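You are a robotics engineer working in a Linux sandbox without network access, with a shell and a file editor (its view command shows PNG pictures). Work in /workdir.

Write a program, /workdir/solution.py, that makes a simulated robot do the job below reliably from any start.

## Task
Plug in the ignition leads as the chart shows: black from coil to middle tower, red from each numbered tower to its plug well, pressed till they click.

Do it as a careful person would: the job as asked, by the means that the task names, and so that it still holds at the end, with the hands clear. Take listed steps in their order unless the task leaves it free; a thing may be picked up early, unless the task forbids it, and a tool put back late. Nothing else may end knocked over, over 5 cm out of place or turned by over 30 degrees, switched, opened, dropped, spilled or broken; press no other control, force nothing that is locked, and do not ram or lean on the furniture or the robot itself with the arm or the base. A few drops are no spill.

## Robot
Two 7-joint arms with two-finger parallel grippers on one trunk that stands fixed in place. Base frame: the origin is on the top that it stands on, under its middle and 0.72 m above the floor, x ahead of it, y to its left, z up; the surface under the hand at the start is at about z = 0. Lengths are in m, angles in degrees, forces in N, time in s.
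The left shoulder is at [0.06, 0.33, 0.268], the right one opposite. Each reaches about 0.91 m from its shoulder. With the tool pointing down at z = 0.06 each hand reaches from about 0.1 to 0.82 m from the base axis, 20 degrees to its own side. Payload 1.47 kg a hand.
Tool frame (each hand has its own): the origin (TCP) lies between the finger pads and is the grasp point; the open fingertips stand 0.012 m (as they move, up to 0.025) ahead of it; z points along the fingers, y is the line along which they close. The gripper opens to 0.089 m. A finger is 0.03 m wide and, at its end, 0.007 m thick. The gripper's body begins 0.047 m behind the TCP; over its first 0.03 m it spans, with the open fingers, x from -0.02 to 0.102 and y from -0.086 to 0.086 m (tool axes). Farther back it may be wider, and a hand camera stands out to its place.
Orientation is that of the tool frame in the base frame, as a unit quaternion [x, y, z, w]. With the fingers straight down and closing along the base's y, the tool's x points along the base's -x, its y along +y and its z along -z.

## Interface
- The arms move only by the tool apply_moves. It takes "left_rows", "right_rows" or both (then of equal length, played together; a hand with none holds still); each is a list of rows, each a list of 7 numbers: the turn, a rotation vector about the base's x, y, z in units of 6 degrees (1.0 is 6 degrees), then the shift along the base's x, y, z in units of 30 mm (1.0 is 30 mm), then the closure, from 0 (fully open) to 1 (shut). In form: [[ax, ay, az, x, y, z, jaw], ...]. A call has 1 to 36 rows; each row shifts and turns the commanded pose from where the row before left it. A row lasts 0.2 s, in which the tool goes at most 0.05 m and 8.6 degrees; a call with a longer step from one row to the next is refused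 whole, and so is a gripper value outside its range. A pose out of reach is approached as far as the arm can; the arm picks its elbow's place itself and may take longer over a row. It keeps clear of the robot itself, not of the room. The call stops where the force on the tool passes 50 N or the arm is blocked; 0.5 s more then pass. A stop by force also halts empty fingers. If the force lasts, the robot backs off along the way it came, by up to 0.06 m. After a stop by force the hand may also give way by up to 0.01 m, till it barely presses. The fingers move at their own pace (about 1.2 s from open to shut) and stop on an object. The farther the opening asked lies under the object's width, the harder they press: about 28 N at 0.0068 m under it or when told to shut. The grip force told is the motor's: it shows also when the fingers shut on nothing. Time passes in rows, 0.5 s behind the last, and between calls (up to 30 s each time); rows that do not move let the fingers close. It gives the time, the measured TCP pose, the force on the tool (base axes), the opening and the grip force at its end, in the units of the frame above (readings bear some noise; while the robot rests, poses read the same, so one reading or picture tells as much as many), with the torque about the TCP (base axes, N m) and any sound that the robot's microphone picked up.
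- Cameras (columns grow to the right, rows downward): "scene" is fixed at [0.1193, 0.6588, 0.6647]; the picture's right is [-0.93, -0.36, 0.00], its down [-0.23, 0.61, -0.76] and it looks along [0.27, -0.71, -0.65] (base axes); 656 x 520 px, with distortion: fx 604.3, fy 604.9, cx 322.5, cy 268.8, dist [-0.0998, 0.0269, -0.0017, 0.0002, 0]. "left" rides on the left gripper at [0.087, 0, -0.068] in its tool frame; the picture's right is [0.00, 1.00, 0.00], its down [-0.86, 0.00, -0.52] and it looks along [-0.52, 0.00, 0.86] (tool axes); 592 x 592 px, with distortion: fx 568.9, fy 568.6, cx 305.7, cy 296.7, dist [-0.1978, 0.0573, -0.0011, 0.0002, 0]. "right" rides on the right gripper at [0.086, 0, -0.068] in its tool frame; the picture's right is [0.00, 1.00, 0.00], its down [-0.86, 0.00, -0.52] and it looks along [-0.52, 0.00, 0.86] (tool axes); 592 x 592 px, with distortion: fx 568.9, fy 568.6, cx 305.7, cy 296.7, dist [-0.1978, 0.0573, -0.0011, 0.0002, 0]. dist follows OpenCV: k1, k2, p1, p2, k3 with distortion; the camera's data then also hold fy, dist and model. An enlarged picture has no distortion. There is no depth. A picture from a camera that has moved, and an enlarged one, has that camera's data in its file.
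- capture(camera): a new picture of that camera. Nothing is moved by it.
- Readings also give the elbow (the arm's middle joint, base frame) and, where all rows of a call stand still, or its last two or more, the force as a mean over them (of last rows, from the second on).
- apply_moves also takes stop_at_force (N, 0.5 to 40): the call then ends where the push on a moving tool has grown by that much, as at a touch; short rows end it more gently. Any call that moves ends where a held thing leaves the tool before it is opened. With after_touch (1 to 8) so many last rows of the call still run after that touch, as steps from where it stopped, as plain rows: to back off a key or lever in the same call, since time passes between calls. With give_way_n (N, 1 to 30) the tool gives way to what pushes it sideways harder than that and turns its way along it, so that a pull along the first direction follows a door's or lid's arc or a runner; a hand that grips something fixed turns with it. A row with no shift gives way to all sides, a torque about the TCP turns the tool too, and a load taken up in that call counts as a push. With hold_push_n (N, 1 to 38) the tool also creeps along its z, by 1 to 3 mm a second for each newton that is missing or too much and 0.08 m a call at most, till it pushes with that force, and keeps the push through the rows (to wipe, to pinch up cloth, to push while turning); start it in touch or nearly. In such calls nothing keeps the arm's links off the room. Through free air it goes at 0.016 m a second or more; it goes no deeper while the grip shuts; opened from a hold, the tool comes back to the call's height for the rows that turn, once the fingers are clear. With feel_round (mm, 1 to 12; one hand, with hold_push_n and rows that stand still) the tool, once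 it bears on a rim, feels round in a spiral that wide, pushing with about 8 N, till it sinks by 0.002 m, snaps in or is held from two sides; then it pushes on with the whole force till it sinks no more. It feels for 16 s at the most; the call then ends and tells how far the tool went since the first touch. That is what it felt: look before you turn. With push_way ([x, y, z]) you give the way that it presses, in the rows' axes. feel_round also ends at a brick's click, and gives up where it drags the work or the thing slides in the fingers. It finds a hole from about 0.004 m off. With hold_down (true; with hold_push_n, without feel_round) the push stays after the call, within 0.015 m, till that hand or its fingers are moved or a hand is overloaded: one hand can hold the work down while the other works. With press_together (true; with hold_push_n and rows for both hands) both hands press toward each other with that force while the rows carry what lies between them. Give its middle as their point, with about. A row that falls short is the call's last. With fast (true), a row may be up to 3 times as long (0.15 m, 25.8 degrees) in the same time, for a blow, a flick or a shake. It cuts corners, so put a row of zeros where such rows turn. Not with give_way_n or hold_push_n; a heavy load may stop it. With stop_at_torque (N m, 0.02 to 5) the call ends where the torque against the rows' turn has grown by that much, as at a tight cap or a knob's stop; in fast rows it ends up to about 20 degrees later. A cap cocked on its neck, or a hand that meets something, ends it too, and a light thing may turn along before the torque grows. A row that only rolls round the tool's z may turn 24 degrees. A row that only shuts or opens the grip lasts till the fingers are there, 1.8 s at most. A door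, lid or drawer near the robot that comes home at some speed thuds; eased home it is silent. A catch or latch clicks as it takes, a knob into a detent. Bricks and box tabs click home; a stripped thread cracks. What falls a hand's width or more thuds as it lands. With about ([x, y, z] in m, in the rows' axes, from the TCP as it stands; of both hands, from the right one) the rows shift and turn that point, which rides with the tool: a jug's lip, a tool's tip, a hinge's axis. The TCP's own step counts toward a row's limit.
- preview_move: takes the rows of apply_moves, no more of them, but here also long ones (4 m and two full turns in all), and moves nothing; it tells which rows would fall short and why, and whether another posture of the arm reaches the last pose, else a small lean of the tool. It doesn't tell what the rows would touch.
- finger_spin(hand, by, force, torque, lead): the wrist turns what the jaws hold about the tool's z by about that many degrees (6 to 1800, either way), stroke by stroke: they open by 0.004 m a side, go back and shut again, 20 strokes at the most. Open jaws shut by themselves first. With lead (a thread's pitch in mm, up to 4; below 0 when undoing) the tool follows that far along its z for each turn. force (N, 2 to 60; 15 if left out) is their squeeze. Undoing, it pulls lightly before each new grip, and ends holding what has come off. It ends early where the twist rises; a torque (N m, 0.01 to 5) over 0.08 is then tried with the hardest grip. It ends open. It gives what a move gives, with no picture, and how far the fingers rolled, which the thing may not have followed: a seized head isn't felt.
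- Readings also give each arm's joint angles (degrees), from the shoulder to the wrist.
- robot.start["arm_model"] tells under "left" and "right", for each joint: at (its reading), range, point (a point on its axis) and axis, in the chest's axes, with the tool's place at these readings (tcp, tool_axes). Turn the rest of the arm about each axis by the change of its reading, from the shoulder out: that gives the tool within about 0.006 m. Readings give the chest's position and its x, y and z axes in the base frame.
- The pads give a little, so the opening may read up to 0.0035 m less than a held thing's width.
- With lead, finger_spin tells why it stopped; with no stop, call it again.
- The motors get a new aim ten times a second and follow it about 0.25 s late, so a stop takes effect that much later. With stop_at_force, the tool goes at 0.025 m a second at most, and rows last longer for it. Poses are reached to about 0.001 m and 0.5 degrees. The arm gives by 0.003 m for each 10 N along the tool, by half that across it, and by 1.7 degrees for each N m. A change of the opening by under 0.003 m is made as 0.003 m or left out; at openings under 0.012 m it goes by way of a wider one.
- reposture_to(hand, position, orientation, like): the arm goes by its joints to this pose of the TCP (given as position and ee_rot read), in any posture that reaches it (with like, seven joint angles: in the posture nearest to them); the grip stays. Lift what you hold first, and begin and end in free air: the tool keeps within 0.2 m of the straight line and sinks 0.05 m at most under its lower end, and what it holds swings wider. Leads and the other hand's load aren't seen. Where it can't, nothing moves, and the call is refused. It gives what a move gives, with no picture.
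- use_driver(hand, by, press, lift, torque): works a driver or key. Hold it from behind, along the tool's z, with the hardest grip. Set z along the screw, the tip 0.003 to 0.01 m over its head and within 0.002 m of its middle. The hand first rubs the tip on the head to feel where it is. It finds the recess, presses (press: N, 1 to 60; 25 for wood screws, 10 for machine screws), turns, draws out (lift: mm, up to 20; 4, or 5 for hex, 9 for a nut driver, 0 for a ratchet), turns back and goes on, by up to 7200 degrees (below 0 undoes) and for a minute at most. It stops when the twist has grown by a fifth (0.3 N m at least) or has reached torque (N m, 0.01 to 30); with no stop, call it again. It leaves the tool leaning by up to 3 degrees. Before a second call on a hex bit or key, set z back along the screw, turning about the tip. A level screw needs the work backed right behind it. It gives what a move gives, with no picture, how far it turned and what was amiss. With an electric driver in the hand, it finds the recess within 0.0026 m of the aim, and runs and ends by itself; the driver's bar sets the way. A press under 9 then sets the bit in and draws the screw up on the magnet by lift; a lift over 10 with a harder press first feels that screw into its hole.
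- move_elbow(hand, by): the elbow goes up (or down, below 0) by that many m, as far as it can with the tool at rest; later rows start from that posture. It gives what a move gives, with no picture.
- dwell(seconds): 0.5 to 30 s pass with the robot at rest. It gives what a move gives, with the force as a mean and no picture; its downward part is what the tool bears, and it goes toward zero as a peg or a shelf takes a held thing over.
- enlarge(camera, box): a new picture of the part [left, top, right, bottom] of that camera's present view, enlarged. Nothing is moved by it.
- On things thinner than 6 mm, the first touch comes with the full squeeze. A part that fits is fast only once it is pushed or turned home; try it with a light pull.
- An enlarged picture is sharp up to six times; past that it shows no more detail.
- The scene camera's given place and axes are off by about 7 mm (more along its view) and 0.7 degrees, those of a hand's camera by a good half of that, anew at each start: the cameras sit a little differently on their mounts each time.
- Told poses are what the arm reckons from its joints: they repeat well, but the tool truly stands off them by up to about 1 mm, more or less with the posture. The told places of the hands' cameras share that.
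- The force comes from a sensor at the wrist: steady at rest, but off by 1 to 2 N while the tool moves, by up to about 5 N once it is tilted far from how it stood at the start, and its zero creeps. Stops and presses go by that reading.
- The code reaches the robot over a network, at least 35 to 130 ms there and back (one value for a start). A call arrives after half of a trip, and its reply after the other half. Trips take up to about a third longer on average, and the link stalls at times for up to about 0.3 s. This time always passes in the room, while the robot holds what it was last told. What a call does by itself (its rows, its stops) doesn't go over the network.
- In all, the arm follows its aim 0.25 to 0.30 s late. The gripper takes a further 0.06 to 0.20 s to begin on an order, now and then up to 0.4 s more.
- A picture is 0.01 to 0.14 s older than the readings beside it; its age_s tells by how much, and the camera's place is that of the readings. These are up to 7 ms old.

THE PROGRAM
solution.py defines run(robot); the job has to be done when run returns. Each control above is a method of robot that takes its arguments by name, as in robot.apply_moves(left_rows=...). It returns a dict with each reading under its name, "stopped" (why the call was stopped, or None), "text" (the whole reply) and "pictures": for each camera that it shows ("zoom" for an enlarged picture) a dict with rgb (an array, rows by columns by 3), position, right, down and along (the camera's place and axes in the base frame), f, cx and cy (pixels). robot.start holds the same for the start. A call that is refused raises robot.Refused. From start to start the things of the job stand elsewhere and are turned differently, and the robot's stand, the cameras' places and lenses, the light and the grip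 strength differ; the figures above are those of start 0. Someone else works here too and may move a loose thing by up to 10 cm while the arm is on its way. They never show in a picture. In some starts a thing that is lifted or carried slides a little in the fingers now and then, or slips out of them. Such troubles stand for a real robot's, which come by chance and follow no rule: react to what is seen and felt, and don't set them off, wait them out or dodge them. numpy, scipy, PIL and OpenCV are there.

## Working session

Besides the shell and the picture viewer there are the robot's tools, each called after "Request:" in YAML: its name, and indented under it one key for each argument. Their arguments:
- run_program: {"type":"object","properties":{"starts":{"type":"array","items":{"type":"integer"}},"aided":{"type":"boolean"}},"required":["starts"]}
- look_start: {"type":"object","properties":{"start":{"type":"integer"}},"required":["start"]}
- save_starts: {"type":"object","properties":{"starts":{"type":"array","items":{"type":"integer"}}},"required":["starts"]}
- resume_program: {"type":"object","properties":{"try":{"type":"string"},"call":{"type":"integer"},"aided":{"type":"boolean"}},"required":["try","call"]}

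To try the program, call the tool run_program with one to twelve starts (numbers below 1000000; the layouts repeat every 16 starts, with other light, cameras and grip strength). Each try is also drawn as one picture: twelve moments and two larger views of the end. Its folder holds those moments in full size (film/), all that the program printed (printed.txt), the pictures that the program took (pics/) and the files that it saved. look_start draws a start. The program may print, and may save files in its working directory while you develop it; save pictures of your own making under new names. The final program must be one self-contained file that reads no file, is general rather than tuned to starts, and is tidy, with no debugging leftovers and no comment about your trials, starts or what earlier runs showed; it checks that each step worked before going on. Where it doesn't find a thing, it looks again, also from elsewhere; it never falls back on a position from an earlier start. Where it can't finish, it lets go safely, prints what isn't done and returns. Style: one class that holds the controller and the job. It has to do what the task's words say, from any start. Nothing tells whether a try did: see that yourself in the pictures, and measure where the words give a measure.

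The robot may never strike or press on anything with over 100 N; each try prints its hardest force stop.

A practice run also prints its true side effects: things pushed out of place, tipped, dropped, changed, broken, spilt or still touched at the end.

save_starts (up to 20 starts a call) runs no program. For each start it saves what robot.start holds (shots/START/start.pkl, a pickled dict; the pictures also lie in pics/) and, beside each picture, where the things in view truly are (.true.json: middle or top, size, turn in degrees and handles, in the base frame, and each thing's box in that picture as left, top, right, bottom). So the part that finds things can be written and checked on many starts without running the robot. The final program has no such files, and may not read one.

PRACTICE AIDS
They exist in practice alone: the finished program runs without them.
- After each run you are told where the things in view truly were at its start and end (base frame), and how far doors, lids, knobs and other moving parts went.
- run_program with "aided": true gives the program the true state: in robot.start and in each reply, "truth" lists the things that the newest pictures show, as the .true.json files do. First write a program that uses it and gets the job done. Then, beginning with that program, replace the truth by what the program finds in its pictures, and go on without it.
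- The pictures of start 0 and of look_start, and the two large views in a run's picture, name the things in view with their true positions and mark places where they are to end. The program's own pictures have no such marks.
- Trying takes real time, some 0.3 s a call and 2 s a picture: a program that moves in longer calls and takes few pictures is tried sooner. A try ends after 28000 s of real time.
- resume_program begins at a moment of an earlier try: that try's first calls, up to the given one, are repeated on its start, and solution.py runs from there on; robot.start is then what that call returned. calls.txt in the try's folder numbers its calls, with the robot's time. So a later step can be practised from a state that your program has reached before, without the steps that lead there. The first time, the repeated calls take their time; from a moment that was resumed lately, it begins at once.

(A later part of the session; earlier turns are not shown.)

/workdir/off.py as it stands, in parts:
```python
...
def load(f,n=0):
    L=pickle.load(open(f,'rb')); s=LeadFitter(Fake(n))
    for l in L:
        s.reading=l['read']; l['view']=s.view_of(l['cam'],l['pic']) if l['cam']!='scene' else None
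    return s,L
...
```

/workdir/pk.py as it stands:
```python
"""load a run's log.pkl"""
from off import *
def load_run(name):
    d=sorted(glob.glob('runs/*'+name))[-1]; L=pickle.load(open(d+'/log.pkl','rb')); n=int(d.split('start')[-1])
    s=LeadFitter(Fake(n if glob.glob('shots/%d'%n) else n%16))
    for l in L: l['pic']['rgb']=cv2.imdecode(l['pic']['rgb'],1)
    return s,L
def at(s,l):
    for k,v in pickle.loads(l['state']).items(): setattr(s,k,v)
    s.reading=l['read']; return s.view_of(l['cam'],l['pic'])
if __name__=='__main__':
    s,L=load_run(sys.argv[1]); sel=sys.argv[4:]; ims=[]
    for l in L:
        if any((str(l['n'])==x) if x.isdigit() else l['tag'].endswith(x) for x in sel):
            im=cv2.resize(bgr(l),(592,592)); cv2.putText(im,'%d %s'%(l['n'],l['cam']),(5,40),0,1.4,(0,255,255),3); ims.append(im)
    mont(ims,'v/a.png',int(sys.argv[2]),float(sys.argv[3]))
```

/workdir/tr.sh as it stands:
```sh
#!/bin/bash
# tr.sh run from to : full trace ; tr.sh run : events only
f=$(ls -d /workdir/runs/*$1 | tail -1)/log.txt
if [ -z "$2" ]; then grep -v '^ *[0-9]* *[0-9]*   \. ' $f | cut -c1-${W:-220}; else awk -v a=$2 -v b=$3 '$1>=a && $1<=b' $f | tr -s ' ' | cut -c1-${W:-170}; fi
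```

```bash
cd /workdir && cat src/00_head.py src/60_plug.py
```

```text
"""Plug in the ignition leads: black from the coil to the middle tower, red from each tower to its well.

One hand lifts a lead by a boot and holds it up, the other takes the boot that hangs free, and each
then presses its boot into its socket. The hands lean by 45 degrees against the boots, so that a
boot taken off the table can stand upright without a change of grip.

A boot's place is the middle of its shoulder (the face that seats on a socket), and its axis points
to its tip. The rig's frame has x from the coil to the wells and y toward the chart.
"""
from functools import partial
from types import SimpleNamespace as Record

import cv2
import numpy as np
from scipy.optimize import least_squares
from scipy.spatial.transform import Rotation

HANDS = ("left", "right")
OTHER = {"left": "right", "right": "left"}
SIDE = {"left": 1, "right": -1}
UP = np.array([0.0, 0.0, 1.0])
MOST_BEND = np.array([175, 175, 175, 175, 175, 140, 175])  # degrees, for each joint

# The hand, in its tool frame.
FULL_OPENING = 0.0888
CAMERA_PLACE = np.array([0.0865, 0.0, -0.0677])
CAMERA_LOOK = np.array([-0.517, 0.0, 0.856])
HAND_BALLS = np.array([  # x, y, z, radius; the fingers come first
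    [0, 0.016, 0.004, 0.012], [0, -0.016, 0.004, 0.012],
    [0, 0.03, -0.025, 0.016], [0, -0.03, -0.025, 0.016],
    [0, 0.052, -0.047, 0.013], [0, -0.052, -0.047, 0.013],
    [0, 0.025, -0.07, 0.03], [0, -0.025, -0.07, 0.03],
    [0, 0.02, -0.105, 0.035], [0, -0.02, -0.105, 0.035],
    [-0.04, 0, -0.098, 0.024], [0.093, 0, -0.083, 0.021], [0.06, 0, -0.108, 0.012],
    [0, 0, -0.14, 0.05], [0, 0, -0.195, 0.052], [0, 0, -0.25, 0.06]])
FINGER_CORNERS = np.array([  # y counts from the pad
    [x, y, z] for x in (-0.015, 0.015)
    for y, z in ((0, 0.025), (0.008, 0.025), (0.015, 0.011), (0.035, -0.022), (0, -0.022))])
GRIP = Record(place=np.array([0.007, 0.0, 0.0354]), axis=np.array([1.0, 0.0, 1.0]) / np.sqrt(2))
GRIP_BACK = 0.0235  # from the shoulder to the middle of the grip
GRIP_SIDE = np.array([1.0, 0.0, -1.0]) / np.sqrt(2)  # from a held boot toward the hand

# The boots.
BODY_RADIUS = 0.0085
CONE_PROFILE = ((-0.0285, 0.0063), (-0.033, 0.005), (-0.039, 0.0035))
KINDS = {  # a lead that is held by one boot, tilted by showing_tilt, lets the other hang lower by its sag
    "black": Record(body="dark", tip="brass", tip_length=0.013, tip_radius=0.004,
                    lead_length=0.305, showing_tilt=45, sag=0.07),
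    "short": Record(body="red", tip="brass", tip_length=0.013, tip_radius=0.004,
                    lead_length=0.395, showing_tilt=25, sag=0.17),
    "long": Record(body="red", tip="dark", tip_length=0.030, tip_radius=0.0058,
                   lead_length=0.395, showing_tilt=25, sag=0.17)}
CONTRAST = np.array([[0.25, 0.25, 0.25], [1, -1, 0], [0, 1.5, -1.5]], np.float32).T
LEAST_SCORE = 0.52

# The sockets' mouths in the rig's frame, the headings of the fingers that keep the hand clear of
# the boots that are in before, and the headings along which an empty hand can watch.
SOCKETS = {
    "coil": Record(place=(-0.160, 0.0, 0.093), kind="black", headings=(30, 10, 60), watch=(120, 100, 135)),
    "middle tower": Record(place=(-0.062, 0.0, 0.091), kind="black", headings=(150, 170, 110), watch=(60, 75, 45)),
    "tower 1": Record(place=(-0.062, -0.030, 0.087), kind="short", headings=(60, 90, 40), watch=(150, 135, 160)),
    "tower 2": Record(place=(-0.036, 0.015, 0.087), kind="short", headings=(130, 120), watch=(198, 190, 184)),
    "tower 3": Record(place=(-0.088, 0.015, 0.087), kind="short", headings=(65, 80), watch=(192, 185, 115)),
    "well 1": Record(place=(0.055, 0.0, 0.0605), kind="long", headings=(100, 80), watch=(35, 20, 50)),
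    "well 2": Record(place=(0.105, 0.0, 0.0605), kind="long", headings=(100, 75), watch=(35, 20, 50)),
    "well 3": Record(place=(0.155, 0.0, 0.0605), kind="long", headings=(130, 155, 90), watch=(35, 20, 50))}
LEADS = ({"left": "coil", "right": "middle tower"}, {"left": "tower 3", "right": "well 3"},
         {"left": "tower 2", "right": "well 2"}, {"left": "tower 1", "right": "well 1"})
WAITING = ((35, 15), (50, 32), (30, 48))  # from the waiting left hand: the right socket's bearing; its own heading
WAITING_DIP = 12  # degrees by which that hand looks down more steeply than with its boot upright
HOVER = 0.011
ROLLS = [(roll, 0, 0) for roll in (0, 30, -30, 60, -60)]
EASED_OPENING = 0.0215
STRICTLY, LOOSELY, FREELY = (0, 1), (14, 3), (28, 8)  # play in degrees, least number of stops
ANY_WAY = -np.inf
MOST_SETBACKS = 8
RIG_VIEWS = ((0, 0.3, -110, -25), (-0.05, 0.22, -175, -20), (-0.09, 0.2, -65, 15))  # along, distance, heading, lean
LOOKOUTS = ((0.29, 0.17, 0.5), (0.23, 0.24, 0.4), (0.27, 0.12, 0.4), (0.38, 0.26, 0.5))  # x, y, camera height
LOOSE_VIEWS = ((0.2, 0.06, -10, 0), (0.12, 0.1, -50, 10), (0.16, 0, -110, -20), (0, 0.18, -90, 0),
               (-0.15, 0.1, -70, 10))  # from the plugged end: toward the hand's side, to the front; heading, lean
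RIG_BASE = ((0, 0, 0), (0.2, 0.055, 0.012))

GRID_STEP = 0.003
TABLE_GRID = np.stack(np.meshgrid(np.arange(0, 0.75, GRID_STEP), np.arange(-0.54, 0.54, GRID_STEP), 0), -1)[:, :, 0]


def unit(v):
    v = np.asarray(v, float)
    return v / np.maximum(np.linalg.norm(v, axis=-1, keepdims=True), 1e-12)


def turn(axis, degrees):
    return Rotation.from_rotvec(unit(axis) * degrees, degrees=True).as_matrix()


def turn_between(start, end):
    """The rotation vector, in degrees and base axes, that takes one orientation to another."""
    return Rotation.from_matrix(end @ np.swapaxes(start, -1, -2)).as_rotvec(degrees=True)


def pose_between(start, end, share):
    spin = Rotation.from_rotvec(share * turn_between(start[1], end[1]), degrees=True)
    return start[0] + share * (end[0] - start[0]), spin.as_matrix() @ start[1]


def frame_of(axis, side):
    across = unit(np.cross(side, axis))
    return np.column_stack([axis, across, np.cross(axis, across)])


def heading_of(v):
    return np.degrees(np.arctan2(v[1], v[0]))


def leaning(heading, lean):
    """Tool axes with the fingers swung up from straight down toward a heading, the camera behind."""
    return turn(UP, heading) @ turn((0, 1, 0), -lean) @ np.diag([-1.0, 1.0, -1.0])


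def box_distance(points, middle, half):
    out = np.abs(points - middle) - half
    return np.linalg.norm(np.maximum(out, 0), axis=-1) + np.minimum(out.max(-1), 0)


def rig_parts_distance(local):
    """How far points in the rig's frame are from the plug cover, the coil and the distributor."""
    gaps = [box_distance(local, (0.105, 0, 0), (0.083, 0.038, 0.06))]
    for x, radius, top in ((-0.16, 0.028, 0.075), (-0.16, 0.01, 0.092), (-0.062, 0.045, 0.086)):
        gaps.append(np.maximum(np.hypot(local[..., 0] - x, local[..., 1]) - radius, local[..., 2] - top))
    return np.min(gaps, 0)


def cable_balls(first, second, kind, radius):
    """Balls along the bow that a lead makes between its two boots."""
    share = np.linspace(0, 1, 30)[:, None]
    for reach in np.arange(0.02, 0.4, 0.01):
        points = ((1 - share) ** 2 * ((1 + 2 * share) * first.place - 3 * share * reach * first.axis)
                  + share ** 2 * ((3 - 2 * share) * second.place - 3 * (1 - share) * reach * second.axis))
        if np.linalg.norm(np.diff(points, axis=0), axis=1).sum() > KINDS[kind].lead_length:
            break
    return np.c_[points, np.full(len(points), radius)]


def cheapest(options):
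    return min(filter(None, options), key=lambda option: option.cost, default=None)


def ramp(x, low, high):
    return np.clip((x - low) / (high - low), 0, 1)


def read_pixels(image, pixels):
    """The image at any array of pixel positions; zero outside it."""
    count = pixels.size // 2
    rows = np.resize(np.clip(pixels, -9, 9999).astype(np.float32), (count // 512 + 1, 512, 2))
    values = cv2.remap(image, rows, None, cv2.INTER_LINEAR).reshape(-1, *image.shape[2:])
    return values[:count].reshape(pixels.shape[:-1] + image.shape[2:])


class LeadFitter:
    """The controller and the job. A step that fails raises RuntimeError, and the job takes stock."""

    def __init__(self, robot):
        self.robot = robot
        self.reading = robot.start
        self.random = np.random.default_rng(0)
        self.arms = {hand: self.read_arm(hand) for hand in HANDS}
        self.jaw = {hand: 0.0 for hand in HANDS}
        self.held = {hand: None for hand in HANDS}
        self.refused = {hand: np.zeros((0, 7)) for hand in HANDS}
        self.mount = {hand: np.zeros(6) for hand in HANDS}
        self.table_colour = {}
        self.rig = None
        self.first_rig = None
        self.rig_is_sure = False
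        self.nudges = 0
        self.setbacks = 0
        self.dead_ends = 0
        self.misses = 0
        self.waiting = WAITING[0]
        self.heading = {}
        self.plugged = set()
        self.hanging = np.zeros((0, 4))
        self.handover = None
        self.tried = []

    # ------------------------------------------------------------------ plugging

    def easy_headings(self, hand, name):
        """The headings that a socket allows, those first that are easy on the arm."""
        costs = {}
        for rank, heading in enumerate(SOCKETS[name].headings):
            seat = self.stop(*self.holding_pose(hand, self.socket(name), heading))
            costs[heading] = 0.3 * rank + min(self.postures_at(hand, seat, self.joints(hand))[1], default=np.inf)
        return sorted(costs, key=costs.get)

    def choose_way(self, hand, lead, *first):
        """Settle on a way to the socket that the arm can follow from its posture, by the poses `first`."""
        waits = WAITING if hand == "left" and lead["right"] not in self.plugged else [self.waiting]
        choices = [(heading, waiting) for heading in self.easy_headings(hand, lead[hand]) for waiting in waits]
        skip = self.dead_ends % len(choices)
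        for heading, waiting in choices[skip:] + choices[:skip + 1]:
            self.heading[lead[hand]], self.waiting = heading, waiting
            poses = [self.pose(hand), *first, *self.way_to_socket(hand, lead)]
            if self.plan(hand, self.stops_along(poses, (), *LOOSELY)):
                return

    def over_socket(self, hand, name, back=0.0):
        """The pose that holds a boot upright with its tip just above its socket, or `back` from there."""
        offset = HOVER * UP - back * turn(UP, self.heading[name])[:, 0]
        place, axes = self.holding_pose(hand, self.socket(name) + self.rig.axes @ offset, self.heading[name])
        return place - KINDS[SOCKETS[name].kind].tip_length * axes @ (self.held[hand] or GRIP).axis, axes

    def way_to_socket(self, hand, lead):
        """A hand's poses from the hand-over to its socket. Boots come in low from the front, under the
        leads that are in. The left hand first waits where its camera sees the right hand's socket."""
        way = [self.over_socket(hand, lead[hand], 0.04), self.over_socket(hand, lead[hand])]
        if hand == "left" and lead["right"] not in self.plugged:
            span, (bearing, heading) = 0.48 * KINDS[SOCKETS[lead[hand]].kind].lead_length, self.waiting
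            offset = self.rig.axes @ turn(UP, bearing) @ turn((0, 1, 0), WAITING_DIP) @ (-span, 0, 0.075)
            way.insert(0, self.holding_pose(hand, self.socket(lead["right"]) + offset, heading, WAITING_DIP))
        return way

    def close_look(self, hand, target):
        """An enlarged view of what is around a point, or None if the camera does not face it."""
        place, axes = self.pose(hand)
        local = (target - place) @ axes - CAMERA_PLACE
        depth, lens = local @ CAMERA_LOOK, self.robot.start["pictures"][hand]
        pixel = (np.array([local[1], local @ np.cross(CAMERA_LOOK, (0, 1, 0))]) * lens["f"] / max(depth, 1e-3)
                 + [lens["cx"], lens["cy"]])
        size = min(lens["rgb"].shape[:2])
        if pixel.min() < 0 or pixel.max() > size:
            return None
        half = min(0.05 * lens["f"] / depth, size / 2 - 1)
        pixel = np.clip(pixel, half, size - 1 - half)
        return self.look(hand, np.r_[pixel - half, pixel + half].astype(int).tolist())

    def see_held(self, hand, own, side):
        """The held boot, by the hand's own view and, for its depth in the fingers, a view from the side."""
        boot = self.held_boot(hand)
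        deep = own.place - boot.place
        boot = self.fit_boot([own], boot, deep, (0.004, 0.0015, 0), (4, 0))
        if side:
            place, axes = self.pose(hand)
            self.mask_finger(side, hand, np.sign((side.place - place) @ axes[:, 1]))
            side.tip_weight = 0.8
            seen = self.fit_boot([side], boot, deep, (0.001, 0, 0.005), (0, 3))
            if seen.score > 0.45:
                return self.fit_boot([own, side], seen, deep, (0.001, 0.0005, 0.001), (1, 1))
        return boot

    def aim(self, hand, name):
        """Set the boot's tip over its socket's mouth, as both cameras see them."""
        mouth = self.socket(name)
        views = [self.close_look(side, mouth + 0.025 * UP) for side in (hand, OTHER[hand])]
        self.note_grip(hand, self.see_held(hand, *views))
        sideways, offsets = [0.1 * np.eye(3)], [0, 0, 0]
        for view in filter(None, views):
            found = self.find_mouth(view, mouth, 0.007)
            if found is not None:
                sideways.append(unit(np.cross(UP, found - view.place)))
                offsets.append(sideways[-1] @ (found - mouth))
        if len(sideways) == 1:
            self.rig_is_sure = False
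            raise RuntimeError(f"the {name} is not where it was")
        self.rig.place = self.rig.place + np.linalg.lstsq(np.vstack(sideways), offsets, rcond=None)[0]
        self.go_straight(hand, *self.over_socket(hand, name), pace=0.004)

    def tip_showing(self, hand, name):
        """How much of a boot's tip a hand's camera sees above a socket's mouth; infinite if the tip is
        seen to have slid down beside the socket."""
        shape, mouth = KINDS[SOCKETS[name].kind], self.socket(name)
        view = self.close_look(hand, mouth)
        toward = unit((view.place - mouth) * [1, 1, 0])

        def length(colour, low, high, half_width):
            heights, across = np.arange(low, high, 0.0002), np.arange(-half_width, half_width + 0.0005, 0.001)
            points = (mouth + shape.tip_radius * toward + heights[:, None, None] * UP
                      + across[:, None] * np.cross(UP, toward))
            return 0.0002 * ((self.sample(view, self.layers(view)[colour], points) > 0.5).sum(1) > 2).sum()

        if length("brass", -0.012, -0.001, 0.008) > 0.005:
            return np.inf
        return length(shape.tip, -0.001, shape.tip_length, 0.002)

    def tip_offset(self, hand, name):
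        boot = self.held_boot(hand)
        return boot.place + KINDS[boot.kind].tip_length * boot.axis - self.socket(name)

    def tip_is_in(self, hand, name):
        tip = self.tip_offset(hand, name)
        return tip[2] < -0.002 and np.linalg.norm(tip[:2]) < 0.008

    def enter(self, hand, name):
        """Lower the boot's tip into the mouth, feeling for it if need be."""
        self.shift(hand, -(HOVER + 0.005) * UP, pace=0.002, stop_at_force=8)
        if self.tip_offset(hand, name)[2] > -0.002:
            self.reading = self.robot.apply_moves(**{hand + "_rows": [[0] * 6 + [1]] * 2}, hold_push_n=10,
                                                  feel_round=min(3.5 + self.misses, 6), push_way=[0, 0, -1])

    def press(self, hand, name, rest, limit):
        """Press with up to `limit` newtons, giving way sideways, and ease off; tells whether it clicked."""
        upright = self.pose(hand)[1]

        def push(by):
            sideways = np.clip(0.00025 * (self.force(hand) - rest), -0.002, 0.002) * [1, 1, 0]
            self.shift(hand, sideways - by * UP, turn_between(self.pose(hand)[1], upright), pace=0.001)
            return (self.force(hand) - rest)[2]

        clicked, force = False, 0.0
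        for _ in range(30):
            to_go = self.tip_offset(hand, name)[2] + KINDS[SOCKETS[name].kind].tip_length
            if clicked or force > limit or to_go < -0.004:
                break
            force = push(min(np.clip(to_go - 0.008, 0.003, 0.005), 0.0004 * (limit + 2 - force)))
            clicked = any(sound in str(self.reading.get("heard")) for sound in ("snap", "click"))
        if clicked and force < limit:
            force = push(0.002)
        for _ in range(8):
            if force < 5:
                break
            force = push(-min(0.00035 * force, 0.005))
        return clicked

    def press_home(self, hand, name, rest):
        """Press a boot that stands in its socket till it clicks, taking a fresh, square grip on it
        whenever it stalls; tells whether it is home."""
        if self.press(hand, name, rest, 32):
            return True
        for higher in (0.0, 0.003):
            showing = self.tip_showing(hand, name)
            if showing == np.inf:
                return False
            self.set_opening(hand, EASED_OPENING)
            boot = Record(kind=SOCKETS[name].kind, place=self.socket(name) + showing * UP, axis=-UP)
            place, axes = self.grasp_pose(boot, -self.rig.axes @ turn(UP, self.heading[name])[:, 0], (0, 0, 0))
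            self.go_straight(hand, place + higher * UP, axes, pace=0.002, stop_at_force=8)
            self.set_opening(hand, 0)
            self.note_grip(hand, boot)
            self.check_grips([hand])
            if self.press(hand, name, rest, 44):
                return True
        return self.tip_showing(hand, name) < 0.001

    def watch(self, hand, name):
        """Set an empty hand's camera where it sees a socket from the side."""
        for heading in SOCKETS[name].watch:
            for distance, lean in ((0.28, 38), (0.38, 38), (0.46, 38), (0.3, 28), (0.42, 28)):
                pose = self.looking_at(self.socket(name), distance, heading_of(self.rig.axes[:, 0]) + heading, lean)
                if self.travel(hand, *pose):
                    return

    def bring_to_socket(self, hand, lead):
        name, other = lead[hand], OTHER[hand]
        self.choose_way(hand, lead)
        if self.held[other]:
            self.choose_way(other, lead)
            self.carry_both({side: self.way_to_socket(side, lead) for side in HANDS})
        else:
            self.park(other)
            self.carry(hand, self.over_socket(hand, name, 0.04), [self.over_socket(hand, name)])
        if not self.go_straight(hand, *self.over_socket(hand, name), pace=0.005, stop_at_force=10):
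            raise RuntimeError(f"the {hand} hand did not get to the {name}")

    def plug(self, hand, lead):
        name, rest = lead[hand], self.force(hand)
        if not self.tip_is_in(hand, name):
            if not self.is_at(hand, *self.over_socket(hand, name), 0.02):
                self.bring_to_socket(hand, lead)
            if not self.held[OTHER[hand]]:
                self.watch(OTHER[hand], name)
            self.check_grips()
            self.aim(hand, name)
            rest = self.force(hand)
            self.enter(hand, name)
        if not (self.tip_is_in(hand, name) and self.press_home(hand, name, rest)):
            self.shift(hand, (HOVER - self.tip_offset(hand, name)[2]) * UP, pace=0.002)
            self.misses += 1
            self.rig_is_sure = self.misses % 3 > 0
            raise RuntimeError(f"the boot did not go into the {name}")
        self.plugged.add(name)
        self.misses = 0
        self.let_go(hand)
```

```bash
cd /workdir && ./tr.sh 024_start300 160 190; echo; ./tr.sh 024_start301 165 190; echo; ./tr.sh 024_start312 160 200
```

```text
160 303 . apply right [427.1 -83. 89.2] F [5.8 2.9 1.6] w 16.8/16.8 [-55 -24 92 152 134 32 53] ['press']
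160 303 < press True
161 303 seat well 3 tip 0.0 [array([ 0.3, -0.4, -0.5])]
161 303 < press_home True
162 305 . apply right [427.1 -83. 89.2] F [0.3 0.1 0.8] w 16.8/21.7 [-55 -24 92 152 134 32 53] ['let_go']
163 307 . apply right [ 393.4 -118.7 105.8] F [0.4 0.4 0.8] w 16.8/21.7 [-31 -28 68 162 128 34 59] ['let_go']
163 307 > plug left
164 310 . repos right [ 299.6 -450.3 300.2] F [0. 0.4 0. ] w 16.8/21.7 [-50 -36 13 135 13 90 29] ['park']
165 312 . repos left [340.7 106.5 185.6] F [-0.1 0.2 0.2] w 16.8/21.7 [ -33 -22 45 144 -123 -42 -75] ['carry']
166 314 . repos left [355.1 143. 163.4] F [-0.4 -0.1 -0.2] w 16.8/21.7 [ -24 -35 49 151 -135 -23 -33] ['carry']
167 315 . repos left [370.8 179. 141.8] F [-0.1 -0.9 -0.3] w 16.8/21.7 [ -18 -34 50 157 -148 -7 1] ['carry']
168 318 . apply left [410.5 175.3 141.2] F [-0.9 -0.7 -0.3] w 16.8/21.7 [ -28 -26 54 151 -148 -3 -4] ['bring_to_socket']
169 320 . repos right [505.9 -57.5 221.7] F [-0.5 0.7 -0.5] w 16.8/21.7 [-24 14 45 112 32 61 75] ['watch']
169 320 > aim left tower 3
171 320 held [0.63, 0.77, 0.64] err(ax,lat,deep) [-1.2 0.8 -0.2] ang [-0.5 -0.7]
172 321 . apply left [412.9 173.9 142.4] F [-1. -0.5 -0.4] w 16.8/21.7 [ -30 -26 55 150 -147 -5 -5] ['aim']
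172 321 aim grip [0.8 0.2 2.4] piv -0.6 rig [424.2 84.1 0. ] -83.9 ([0.424, 0.085, 0.046], -84.0)
173 323 . apply left [412.7 174.5 131.9] F [-0.9 -0.5 1. ] w 16.8/21.7 [ -30 -24 56 151 -147 -2 -5] ['enter']
174 340 . apply left [403.6 173.7 129.5] F [4.5 1.1 8. ] w 17.1/21.7 [ -28 -27 56 154 -141 -1 -8] ['enter']
174 340 NOTE left ['enter'] ['the left tool went since the first touch: [-0.0095, -0.001, -0.0022]']
174 340 < enter None
175 342 . apply left [399.6 175. 136.9] F [-0.1 -0.7 -0.4] w 17.1/21.7 [ -28 -28 54 153 -141 -5 -8] ['plug']
175 342 TROUBLE the boot did not go into the tower 3 plug
175 342 > plug left
175 342 > aim left tower 3
177 342 held [0.64, 0.63, 0.41] err(ax,lat,deep) [-1. 0.6 0. ] ang [-1.1 0.1]
178 344 . apply left [412. 174.2 141.7] F [-0.8 -0.5 -0.5] w 17.1/21.7 [ -27 -24 51 151 -144 -4 -9] ['aim']
178 344 aim grip [ 0.2 -0.2 2.4] piv -0.6 rig [424.1 84.4 0. ] -83.9 ([0.424, 0.085, 0.046], -84.0)
179 346 . apply left [413. 174.3 132.1] F [ 0. -0.4 0.9] w 17.1/21.7 [ -27 -23 52 152 -144 0 -10] ['enter']
180 364 . apply left [408. 176.6 129.3] F [ 3.1 -0.1 6.5] w 16.8/21.7 [ -22 -23 48 154 -143 2 -12] ['enter']
180 364 NOTE left ['enter'] ['the left tool went since the first touch: [-0.0052, 0.0023, -0.0028]']
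180 364 < enter None
181 366 . apply left [404.5 177.2 136.8] F [-0.6 -0.5 -0.7] w 16.8/21.7 [ -21 -24 46 154 -143 -1 -12] ['plug']
181 366 TROUBLE the boot did not go into the tower 3 plug
181 366 > plug left
181 366 > aim left tower 3
183 366 held [0.63, 0.73, 0.64] err(ax,lat,deep) [-0.8 0.1 0. ] ang [-2.9 -0.2]
184 367 . apply left [411.1 174.4 138. ] F [-1. -0.4 -0.5] w 16.8/21.7 [ -19 -26 49 157 -141 8 -10] ['aim']
184 367 aim grip [-0.6 0.2 4.8] piv 6.8 rig [424.1 84.4 0. ] -83.9 ([0.424, 0.085, 0.046], -84.0)
185 369 . apply left [411. 174.8 131.2] F [-1.1 0.1 0.9] w 16.8/21.7 [ -19 -25 49 158 -141 10 -10] ['enter']
186 383 . apply left [397.2 171.6 121.9] F [-0.4 -0.4 -0.6] w 16.8/21.7 [ -14 -24 47 160 -142 12 -8] ['enter']
186 383 NOTE left ['enter'] ['the left tool went since the first touch: [-0.0142, -0.0031, -0.0091]', 'stopped in row 2 (left hand): the force on the tool passed its limi
186 383 < enter None
187 385 . apply left [397.1 171.3 138.5] F [-0.2 -0.5 -0.6] w 16.8/21.7 [ -14 -28 45 159 -141 8 -9] ['plug']
187 385 TROUBLE the boot did not go into the tower 3 plug
187 385 > find_rig
188 387 . repos right [ 300. -449.8 300.1] F [-0.1 0.3 0.1] w 16.8/21.7 [-36 -35 3 135 8 88 35] ['park']
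189 390 . repos right [ 341.7 -260.5 397.4] F [0.4 0.3 0.7] w 16.8/21.7 [ 6 -62 8 144 1 66 12] ['survey']
190 392 . apply right [ 341.7 -260.6 397.3] F [ 0.4 -0.1 0.9] w 16.8/88.9 [ 6 -62 8 144 1 66 11] ['survey']

165 295 . apply right [398.8 -61.2 105.3] F [ 0.5 -1.2 -0.9] w 16.8/21.6 [-41 -30 82 155 128 37 62] ['let_go']
165 295 > plug left
166 298 . repos right [ 299.8 -450.3 300.6] F [ 0.5 0.2 -0.4] w 16.8/21.6 [-64 -39 23 134 18 92 22] ['park']
167 300 . repos left [323.5 156.5 184.4] F [ 0.2 0.1 -0.7] w 16.8/21.6 [ -28 -32 41 147 -137 -41 -55] ['carry']
168 302 . repos left [336.2 193.5 162.3] F [ 0.7 -0.2 -0.7] w 16.8/21.6 [ -28 -33 42 150 -142 -33 -32] ['carry']
169 303 . repos left [348.1 230.5 140.3] F [ 0.7 -0.4 -1.2] w 16.8/21.6 [ -14 -42 39 165 -147 -9 -2] ['carry']
170 305 . apply left [387.4 231.2 141.2] F [-0.3 -0.2 -1.2] w 16.8/21.6 [ -20 -32 40 159 -148 -4 -6] ['bring_to_socket']
171 307 . repos right [ 477. -287.2 266.2] F [ 0.4 -0.2 -0.4] w 16.8/21.6 [-36 -8 30 119 23 76 51] ['watch']
172 309 . repos right [504.8 5.9 222. ] F [ 0.2 0.5 -0.8] w 16.8/21.6 [-11 20 39 104 29 61 78] ['watch']
172 309 > aim left tower 3
174 309 held [0.67, 0.77, 0.67] err(ax,lat,deep) [-0.8 0.4 0.9] ang [-0.3 1. ]
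175 310 . apply left [390.5 231.5 141.3] F [-0.3 -0.2 -1.5] w 16.8/21.6 [ -22 -30 41 157 -149 -6 -7] ['aim']
175 310 aim grip [-0.3 -0.1 2.7] piv -1.6 rig [410. 143. -0.] -78.4 ([0.41, 0.143, 0.046], -78.0)
176 313 . apply left [389.7 231.8 131.6] F [-0.8 0.1 1.2] w 16.8/21.6 [ -22 -29 41 158 -148 -4 -7] ['enter']
177 330 . apply left [390.6 237.1 129.4] F [-2.1 -6.5 7. ] w 16.8/21.6 [ -23 -30 42 159 -143 -3 -9] ['enter']
177 330 NOTE left ['enter'] ['the left tool went since the first touch: [0.0003, 0.0054, -0.0023]']
177 330 < enter None
178 331 . apply left [389.6 240.8 135.7] F [-0.2 -0.7 -1.6] w 16.8/21.6 [ -25 -32 42 159 -142 -5 -10] ['plug']
178 331 TROUBLE the boot did not go into the tower 3 plug
178 331 > plug left
178 331 > aim left tower 3
180 331 held [0.64, 0.75, 0.64] err(ax,lat,deep) [-0.6 -0.4 0.5] ang [-2.4 -0.1]
181 333 . apply left [390.2 232. 139.4] F [ 0.2 0. -1.5] w 16.8/21.6 [ -14 -32 35 162 -147 2 -7] ['aim']
181 333 aim grip [-0.8 0.2 4.5] piv 3.9 rig [410. 142.9 -0. ] -78.4 ([0.41, 0.143, 0.046], -78.0)
182 335 . apply left [389.1 233.1 129.9] F [-1.3 0.8 0.5] w 16.8/21.6 [ -14 -30 35 163 -147 5 -7] ['enter']
183 346 . apply left [386.7 233.7 120.1] F [ 1.1 0.1 -0.3] w 16.8/21.6 [ -7 -28 31 167 -151 13 -3] ['enter']
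183 346 NOTE left ['enter'] ['the left tool went since the first touch: [-0.0026, 0.0007, -0.0097]', 'stopped in row 2 (left hand): it sank and bears again, or is held fr
183 346 < enter None
183 346 > press_home left tower 3
184 348 . apply left [386.6 233.7 120. ] F [-2.7 1.6 7.2] w 16.8/21.6 [ -7 -28 31 167 -151 13 -3] ['press']
185 349 . apply left [386.5 233.7 119.8] F [-5.1 0.8 12.9] w 16.8/21.6 [ -6 -28 31 167 -151 14 -3] ['press']
186 351 . apply left [386.9 233.4 119.2] F [-4.7 1.6 18.2] w 16.8/21.6 [ -7 -28 31 167 -151 13 -3] ['press']
187 352 . apply left [386.9 233.6 118.6] F [-4.9 2.4 23.3] w 16.8/21.6 [ -7 -28 31 167 -151 14 -3] ['press']
188 354 . apply left [387.1 233.4 118.1] F [-3.5 3. 26.5] w 16.8/21.6 [ -6 -28 31 167 -152 14 -3] ['press']
189 355 . apply left [387.3 233.7 116.9] F [-2.5 3.4 29.8] w 16.8/21.6 [ -6 -27 31 167 -151 14 -3] ['press']
190 356 . apply left [387.6 233.3 115.9] F [-0.4 1.1 28. ] w 16.8/21.6 [ -6 -27 30 167 -152 14 -3] ['press']

160 305 . repos right [ 300.4 -450.1 299.4] F [-0.1 0. -0.2] w 16.8/21.6 [ 70 -43 -64 116 152 -88 -95] ['park']
161 307 . repos left [318.5 51.8 183.8] F [ 0. 0. -0.3] w 16.8/21.6 [ 9 -39 36 165 95 36 87] ['carry']
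162 309 . repos left [341.9 83.4 162.2] F [-0.3 -0.1 0. ] w 16.8/21.6 [ -1 -29 68 155 129 -7 81] ['carry']
163 310 . repos left [364.3 114.9 140.2] F [-0.6 -0.7 -0.5] w 16.8/21.6 [-17 -32 74 153 151 -2 75] ['carry']
164 313 . apply left [403.3 103.4 139.7] F [-0.8 -0.1 0. ] w 16.8/21.6 [-32 -28 82 147 148 -1 73] ['bring_to_socket']
165 315 . repos right [ 405.4 -650.9 611.4] F [-0.1 0.4 -1.2] w 16.8/21.6 [ 57 -19 -57 114 62 -82 -105] ['watch']
166 318 . repos right [ 528.2 -211.5 709.7] F [ 0.4 -0.8 -0.7] w 16.8/21.6 [ 47 2 -50 112 -30 -80 -117] ['watch']
167 321 . repos right [ 441.5 -147. 222. ] F [ 0.3 -0.1 0.1] w 16.8/21.6 [ 39 23 -46 110 -123 -74 -127] ['watch']
167 321 > aim left tower 3
169 321 held [0.68, 0.77, 0.68] err(ax,lat,deep) [-0.6 -1.6 0.1] ang [-2.1 -0.5]
170 322 . apply left [405.2 102.7 141. ] F [-1.2 -0.5 -0.2] w 16.8/21.6 [-32 -26 82 146 147 -2 73] ['aim']
170 322 aim grip [-1.4 0.2 2. ] piv -1.2 rig [395.8 11.7 -0. ] -97.2 ([0.395, 0.01, 0.046], -97.0)
171 324 . apply left [404.9 102.4 131. ] F [-1.7 0.1 1.2] w 16.8/21.6 [-35 -27 86 146 148 0 73] ['enter']
172 342 . apply left [408.4 107.8 128.3] F [-6.1 3.7 8.6] w 16.8/21.6 [-35 -27 84 148 146 3 72] ['enter']
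172 342 NOTE left ['enter'] ['the left tool went since the first touch: [0.0034, 0.0055, -0.0027]']
172 342 < enter None
173 344 . apply left [409.4 106.1 137.3] F [-1.2 -0.3 -0.4] w 16.8/21.6 [-32 -26 81 148 145 2 72] ['plug']
173 344 TROUBLE the boot did not go into the tower 3 plug
173 344 > plug left
173 344 > aim left tower 3
175 344 held [0.66, 0.76, 0.66] err(ax,lat,deep) [ 0.1 -1.8 0.5] ang [-1.5 -0. ]
176 345 . apply left [404.8 102.4 138.5] F [-0.9 0. -0.2] w 16.8/21.6 [-32 -31 83 148 150 2 74] ['aim']
176 345 aim grip [-1.3 -0.4 2.7] piv 1.7 rig [395.8 11.6 -0. ] -97.2 ([0.395, 0.01, 0.046], -97.0)
177 347 . apply left [404.8 102.3 131.1] F [-1.2 0.1 1.3] w 16.8/21.6 [-34 -32 86 148 151 3 74] ['enter']
178 355 . apply left [404.6 103.8 125.8] F [-1.7 -0.6 1.2] w 16.8/21.6 [-34 -33 85 150 152 7 73] ['enter']
178 355 NOTE left ['enter'] ['the left tool went since the first touch: [-0.0003, 0.0016, -0.0053]', 'stopped in row 2 (left hand): it sank and bears again, or is held fr
178 355 < enter None
178 355 > press_home left tower 3
179 357 . apply left [404.3 103.8 125.1] F [-2.5 0.9 7.3] w 16.8/21.6 [-35 -34 86 150 152 7 74] ['press']
180 358 . apply left [404.3 104. 123. ] F [-2.5 0.5 10.4] w 16.8/21.6 [-35 -34 86 150 153 8 73] ['press']
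181 360 . apply left [404.4 103.9 121. ] F [-0.8 1.9 12.8] w 16.8/21.6 [-36 -34 87 150 153 8 73] ['press']
182 361 . apply left [404.6 103.9 120. ] F [-5.3 2.8 21.6] w 16.8/21.6 [-36 -34 87 150 153 8 73] ['press']
183 363 . apply left [404.5 103.9 119.6] F [-4. 2.7 27.1] w 16.8/21.6 [-36 -34 87 150 153 9 73] ['press']
184 364 . apply left [404.5 103.9 119.2] F [-1.6 2.1 30.3] w 16.8/21.6 [-36 -34 87 150 153 9 73] ['press']
185 365 . apply left [404.4 103.9 118.8] F [-3.2 2.3 36.7] w 16.8/21.6 [-36 -35 88 150 154 9 73] ['press']
186 367 . apply left [404.5 103.8 118.9] F [ 4.9 -0.9 20.1] w 16.8/21.6 [-37 -34 88 150 153 8 73] ['press']
187 369 . apply left [404.6 103.7 119. ] F [ 5.5 -2.9 7. ] w 16.8/21.6 [-37 -33 88 150 152 8 73] ['press']
188 370 . apply left [404.6 103.7 119. ] F [ 1.8 -3.3 0.9] w 16.8/21.6 [-37 -33 88 150 152 7 73] ['press']
188 370 < press False
190 372 . apply left [404.9 105.9 119. ] F [1.1 2.7 1. ] w 21.1/21.6 [-37 -34 87 150 152 8 73] ['press_home']
191 373 . apply left [404.7 105.5 120.1] F [4.8 2.4 1. ] w 20.8/21.6 [-38 -31 89 147 151 3 74] ['press_home']
192 374 . apply left [403.6 103.5 120.1] F [1.2 0.2 3.3] w 17.3/21.6 [-38 -32 90 147 151 3 74] ['press_home']
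193 376 . apply left [403.5 103.5 120. ] F [ 0. 1.8 11.6] w 17.3/21.6 [-38 -32 90 147 151 3 74] ['press']
194 377 . apply left [403.5 103.5 119.9] F [-5.1 3.1 21.1] w 17.3/21.6 [-38 -32 90 148 151 3 74] ['press']
195 379 . apply left [403.5 103.5 119.8] F [-4.1 3.8 28.5] w 17.3/21.6 [-38 -32 90 148 152 4 74] ['press']
196 380 . apply left [403.9 103.4 119.4] F [-3. 4.4 36. ] w 17.3/21.6 [-38 -33 90 148 152 4 74] ['press']
197 382 . apply left [404. 103.5 118.2] F [-3.1 3.2 40.2] w 17.3/21.6 [-38 -32 90 148 151 4 74] ['press']
198 383 . apply left [403.9 103.6 117.3] F [-0.8 3.1 42.7] w 17.3/21.6 [-39 -32 90 148 152 4 74] ['press']
199 384 . apply left [404. 103.5 117. ] F [-3.1 2.5 46.9] w 17.3/21.6 [-39 -32 90 148 152 4 74] ['press']
200 386 . apply left [404.1 103.4 117. ] F [ 3.2 -0.6 33.2] w 17.3/21.6 [-39 -32 91 147 151 3 74] ['press']
```

```bash
cd /workdir && cat > t_head.py <<'E'
from pk import *
for d in sorted(glob.glob('runs/*024_start*')):
    L=pickle.load(open(d+'/log.pkl','rb'))
    st=pickle.loads(L[-1]['state'])
    print(d, st.get('heading'))
E
python3 t_head.py; python3 pk.py 024_start300 2 1.0 170 171 182 183
```

```text
runs/024_start226 {'coil': 30, 'middle tower': 150, 'tower 3': 65, 'well 3': 155, 'tower 2': 130, 'well 2': 100, 'tower 1': 60, 'well 1': 100}
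runs/024_start300 {'coil': 30, 'middle tower': 150, 'tower 3': 80, 'well 3': 130}
runs/024_start301 {'coil': 30, 'middle tower': 150, 'tower 3': 80, 'well 3': 130, 'tower 2': 130, 'well 2': 100, 'tower 1': 90, 'well 1': 100}
runs/024_start302 {'coil': 30, 'middle tower': 150, 'tower 3': 65, 'well 3': 155, 'tower 2': 130, 'well 2': 100, 'tower 1': 60, 'well 1': 100}
runs/024_start304 {'coil': 30, 'middle tower': 170, 'tower 3': 65, 'well 3': 130, 'tower 2': 130, 'well 2': 100, 'tower 1': 90, 'well 1': 100}
runs/024_start306 {'coil': 30, 'middle tower': 150, 'tower 3': 65, 'well 3': 155, 'tower 2': 130, 'well 2': 100, 'tower 1': 60, 'well 1': 100}
runs/024_start308 {'coil': 30, 'middle tower': 150, 'tower 3': 65, 'well 3': 155, 'tower 2': 130, 'well 2': 75, 'tower 1': 60, 'well 1': 80}
runs/024_start309 {'coil': 30, 'middle tower': 150, 'tower 3': 65, 'well 3': 130, 'tower 2': 130, 'well 2': 75, 'tower 1': 60, 'well 1': 100}
runs/024_start311 {'coil': 30, 'middle tower': 150, 'tower 3': 65, 'well 3': 130, 'tower 2': 130, 'well 2': 100, 'tower 1': 60, 'well 1': 80}
runs/024_start312 {'coil': 30, 'middle tower': 150, 'tower 3': 80, 'well 3': 155, 'tower 2': 130, 'well 2': 100, 'tower 1': 60, 'well 1': 100}
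runs/024_start314 {'coil': 10, 'middle tower': 150, 'tower 3': 65, 'well 3': 130, 'tower 2': 130, 'well 2': 100, 'tower 1': 60, 'well 1': 100}
runs/024_start315 {'coil': 10, 'middle tower': 150, 'tower 3': 65, 'well 3': 130, 'tower 2': 130, 'well 2': 100, 'tower 1': 90, 'well 1': 100}
```

View /workdir/v/a.png

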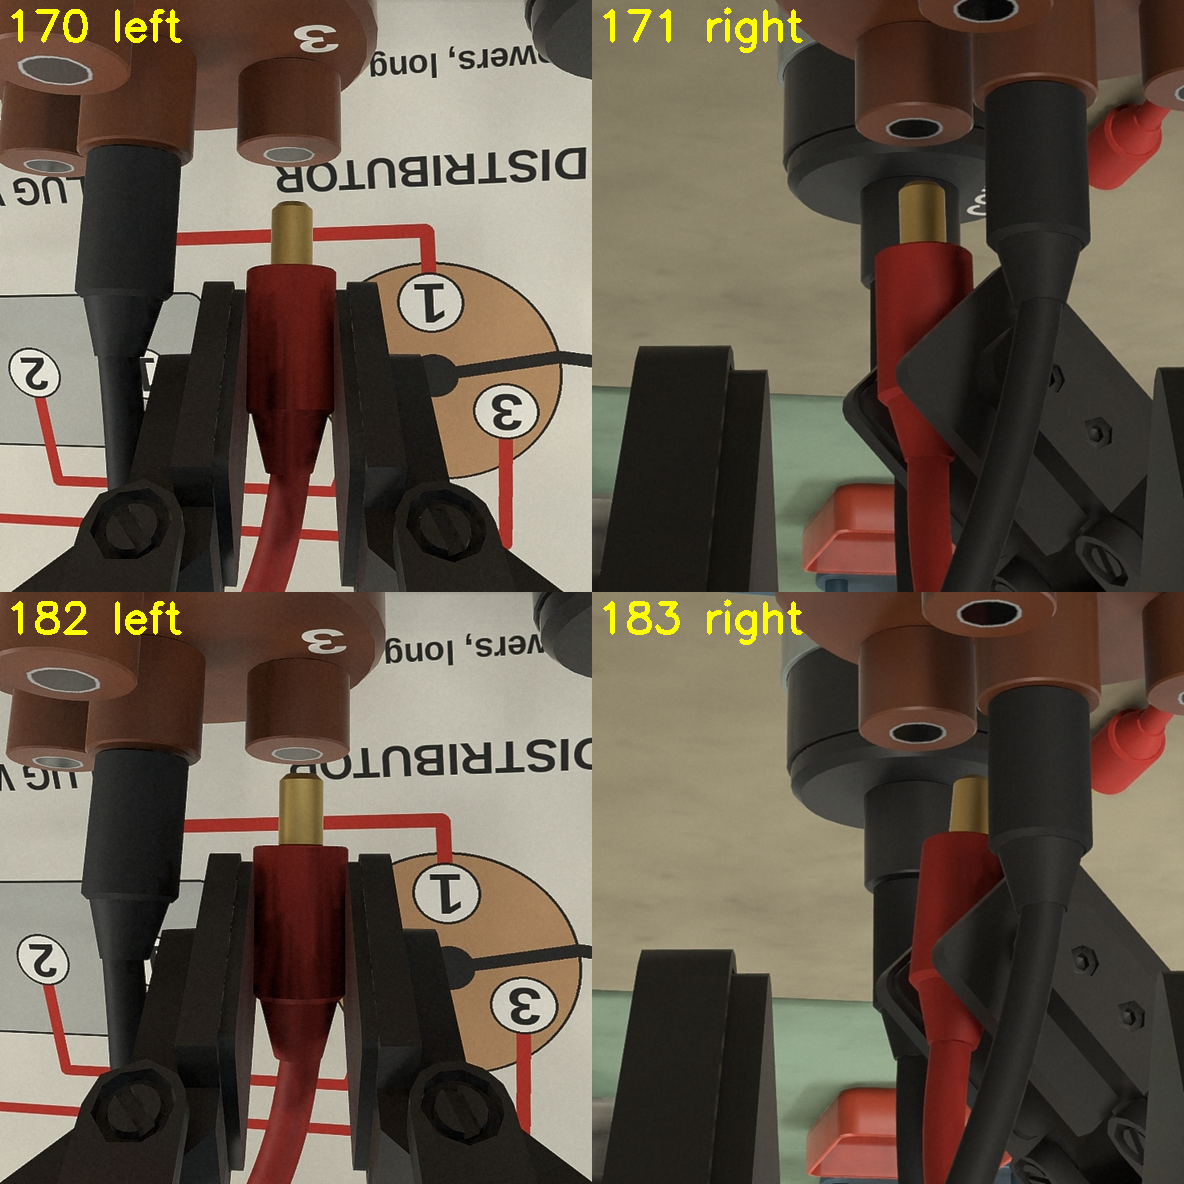

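```bash
cd /workdir && cat > t_j6.py <<'E'
import glob,re
rows=[]
for f in sorted(glob.glob('runs/02[0-4]_*/log.txt')):
    L=open(f).read().splitlines()
    for i,l in enumerate(L):
        m=re.search(r'> aim (\w+) (.*)',l)
        if m:
            ent=[x for x in L[i:i+12] if "['enter']" in x and ' apply ' in x]
            if not ent: continue
            j=re.findall(r'\[([^\]]*)\]',ent[0])[2].split()
            # only those before the next aim
            k=[n for n,x in enumerate(L[i+1:i+12]) if '< enter' in x]
            seg=L[i:i+2+k[0]] if k else L[i:i+8]
            feel=any('went since' in x for x in seg)
            rows.append((abs(int(j[5])),m.group(2),feel,f.split('/')[1],j))
rows.sort()
for r in rows[:45]: print(r)
import numpy as np
for lo,hi in((0,8),(8,15),(15,25),(25,40),(40,200)):
    s=[r[2] for r in rows if lo<=r[0]<hi]; print(lo,hi,len(s),sum(s))
E
python3 t_j6.py
```

```text
(0, 'tower 1', False, '022_start219', ['-9', '-24', '52', '154', '-143', '0', '-9'])
(0, 'tower 1', False, '024_start304', ['-29', '-38', '86', '152', '154', '0', '83'])
(0, 'tower 3', False, '021_start105', ['-56', '-30', '105', '136', '146', '0', '77'])
(0, 'tower 3', True, '024_start300', ['-27', '-23', '52', '152', '-144', '0', '-10'])
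(0, 'tower 3', True, '024_start312', ['-35', '-27', '86', '146', '148', '0', '73'])
(0, 'well 2', False, '024_start306', ['-31', '-33', '83', '153', '155', '0', '75'])
(0, 'well 3', False, '020_start23', ['89', '-38', '-91', '152', '-151', '0', '-89'])
(1, 'middle tower', False, '024_start311', ['-31', '21', '79', '133', '148', '1', '4'])
(1, 'tower 1', False, '022_start203', ['-12', '-25', '55', '153', '-144', '-1', '-7'])
(1, 'tower 3', False, '022_start219', ['-28', '-28', '80', '150', '154', '-1', '70'])
(1, 'well 2', False, '020_start21', ['-44', '-23', '75', '147', '-148', '1', '0'])
(1, 'well 3', False, '021_start103', ['90', '-36', '-90', '151', '-150', '-1', '-86'])
(1, 'well 3', False, '021_start113', ['89', '-36', '-89', '150', '-156', '1', '-78'])
(2, 'coil', False, '021_start105', ['98', '-30', '-74', '146', '143', '-2', '-1'])
(2, 'middle tower', False, '021_start103', ['-30', '19', '79', '134', '146', '2', '8'])
(2, 'tower 1', False, '020_start23', ['-24', '-32', '89', '147', '150', '-2', '80'])
(2, 'tower 1', False, '021_start107', ['-6', '-25', '50', '156', '-141', '2', '-11'])
(2, 'tower 1', False, '024_start311', ['-21', '-24', '68', '148', '-148', '-2', '-2'])
(2, 'tower 3', False, '020_start22', ['-32', '-24', '78', '148', '154', '2', '59'])
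(2, 'tower 3', False, '020_start26', ['-36', '-36', '92', '148', '144', '-2', '92'])
(2, 'tower 3', False, '021_start106', ['-37', '-34', '93', '149', '134', '-2', '103'])
(2, 'tower 3', False, '021_start107', ['-29', '-35', '84', '152', '154', '2', '76'])
(2, 'tower 3', False, '022_start203', ['-28', '-36', '85', '153', '145', '2', '87'])
(2, 'tower 3', False, '024_start306', ['-41', '-27', '95', '143', '138', '2', '81'])
(2, 'tower 3', False, '024_start315', ['-29', '-29', '81', '150', '152', '-2', '73'])
(2, 'tower 3', True, '024_start300', ['-30', '-24', '56', '151', '-147', '-2', '-5'])
(2, 'well 1', False, '021_start113', ['-47', '-34', '100', '140', '152', '-2', '80'])
(2, 'well 1', False, '022_start209', ['-48', '-33', '101', '140', '153', '-2', '77'])
(2, 'well 1', False, '024_start306', ['-35', '-39', '97', '149', '141', '-2', '102'])
(2, 'well 1', False, '024_start309', ['-50', '-40', '104', '141', '144', '-2', '98'])
(2, 'well 3', False, '020_start24', ['83', '-38', '-65', '159', '137', '-2', '-4'])
(2, 'well 3', False, '024_start311', ['90', '-34', '-90', '150', '-146', '-2', '-90'])
(3, 'tower 1', False, '021_start103', ['-24', '-29', '87', '147', '149', '-3', '79'])
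(3, 'tower 3', False, '020_start13', ['-5', '-24', '34', '161', '153', '3', '46'])
(3, 'tower 3', False, '022_start210', ['-40', '-28', '94', '143', '144', '3', '76'])
(3, 'tower 3', False, '022_start217', ['-53', '-34', '102', '137', '148', '3', '78'])
(3, 'tower 3', False, '024_start311', ['-32', '-37', '89', '149', '153', '3', '80'])
(3, 'tower 3', True, '020_start23', ['-30', '-30', '87', '145', '150', '-3', '77'])
(3, 'tower 3', True, '020_start23', ['-30', '-30', '87', '145', '150', '-3', '77'])
(3, 'tower 3', True, '020_start23', ['-30', '-30', '87', '145', '151', '-3', '77'])
(3, 'tower 3', True, '020_start23', ['-31', '-30', '87', '145', '150', '-3', '76'])
(3, 'tower 3', True, '024_start312', ['-34', '-32', '86', '148', '151', '3', '74'])
(3, 'well 1', False, '020_start2', ['-35', '-30', '76', '147', '-148', '-3', '8'])
(3, 'well 1', False, '024_start226', ['-36', '-35', '95', '147', '147', '-3', '92'])
(3, 'well 3', False, '022_start213', ['83', '-31', '-84', '152', '-150', '3', '-76'])
0 8 99 12
8 15 44 4
15 25 52 4
25 40 75 7
40 200 117 3
```

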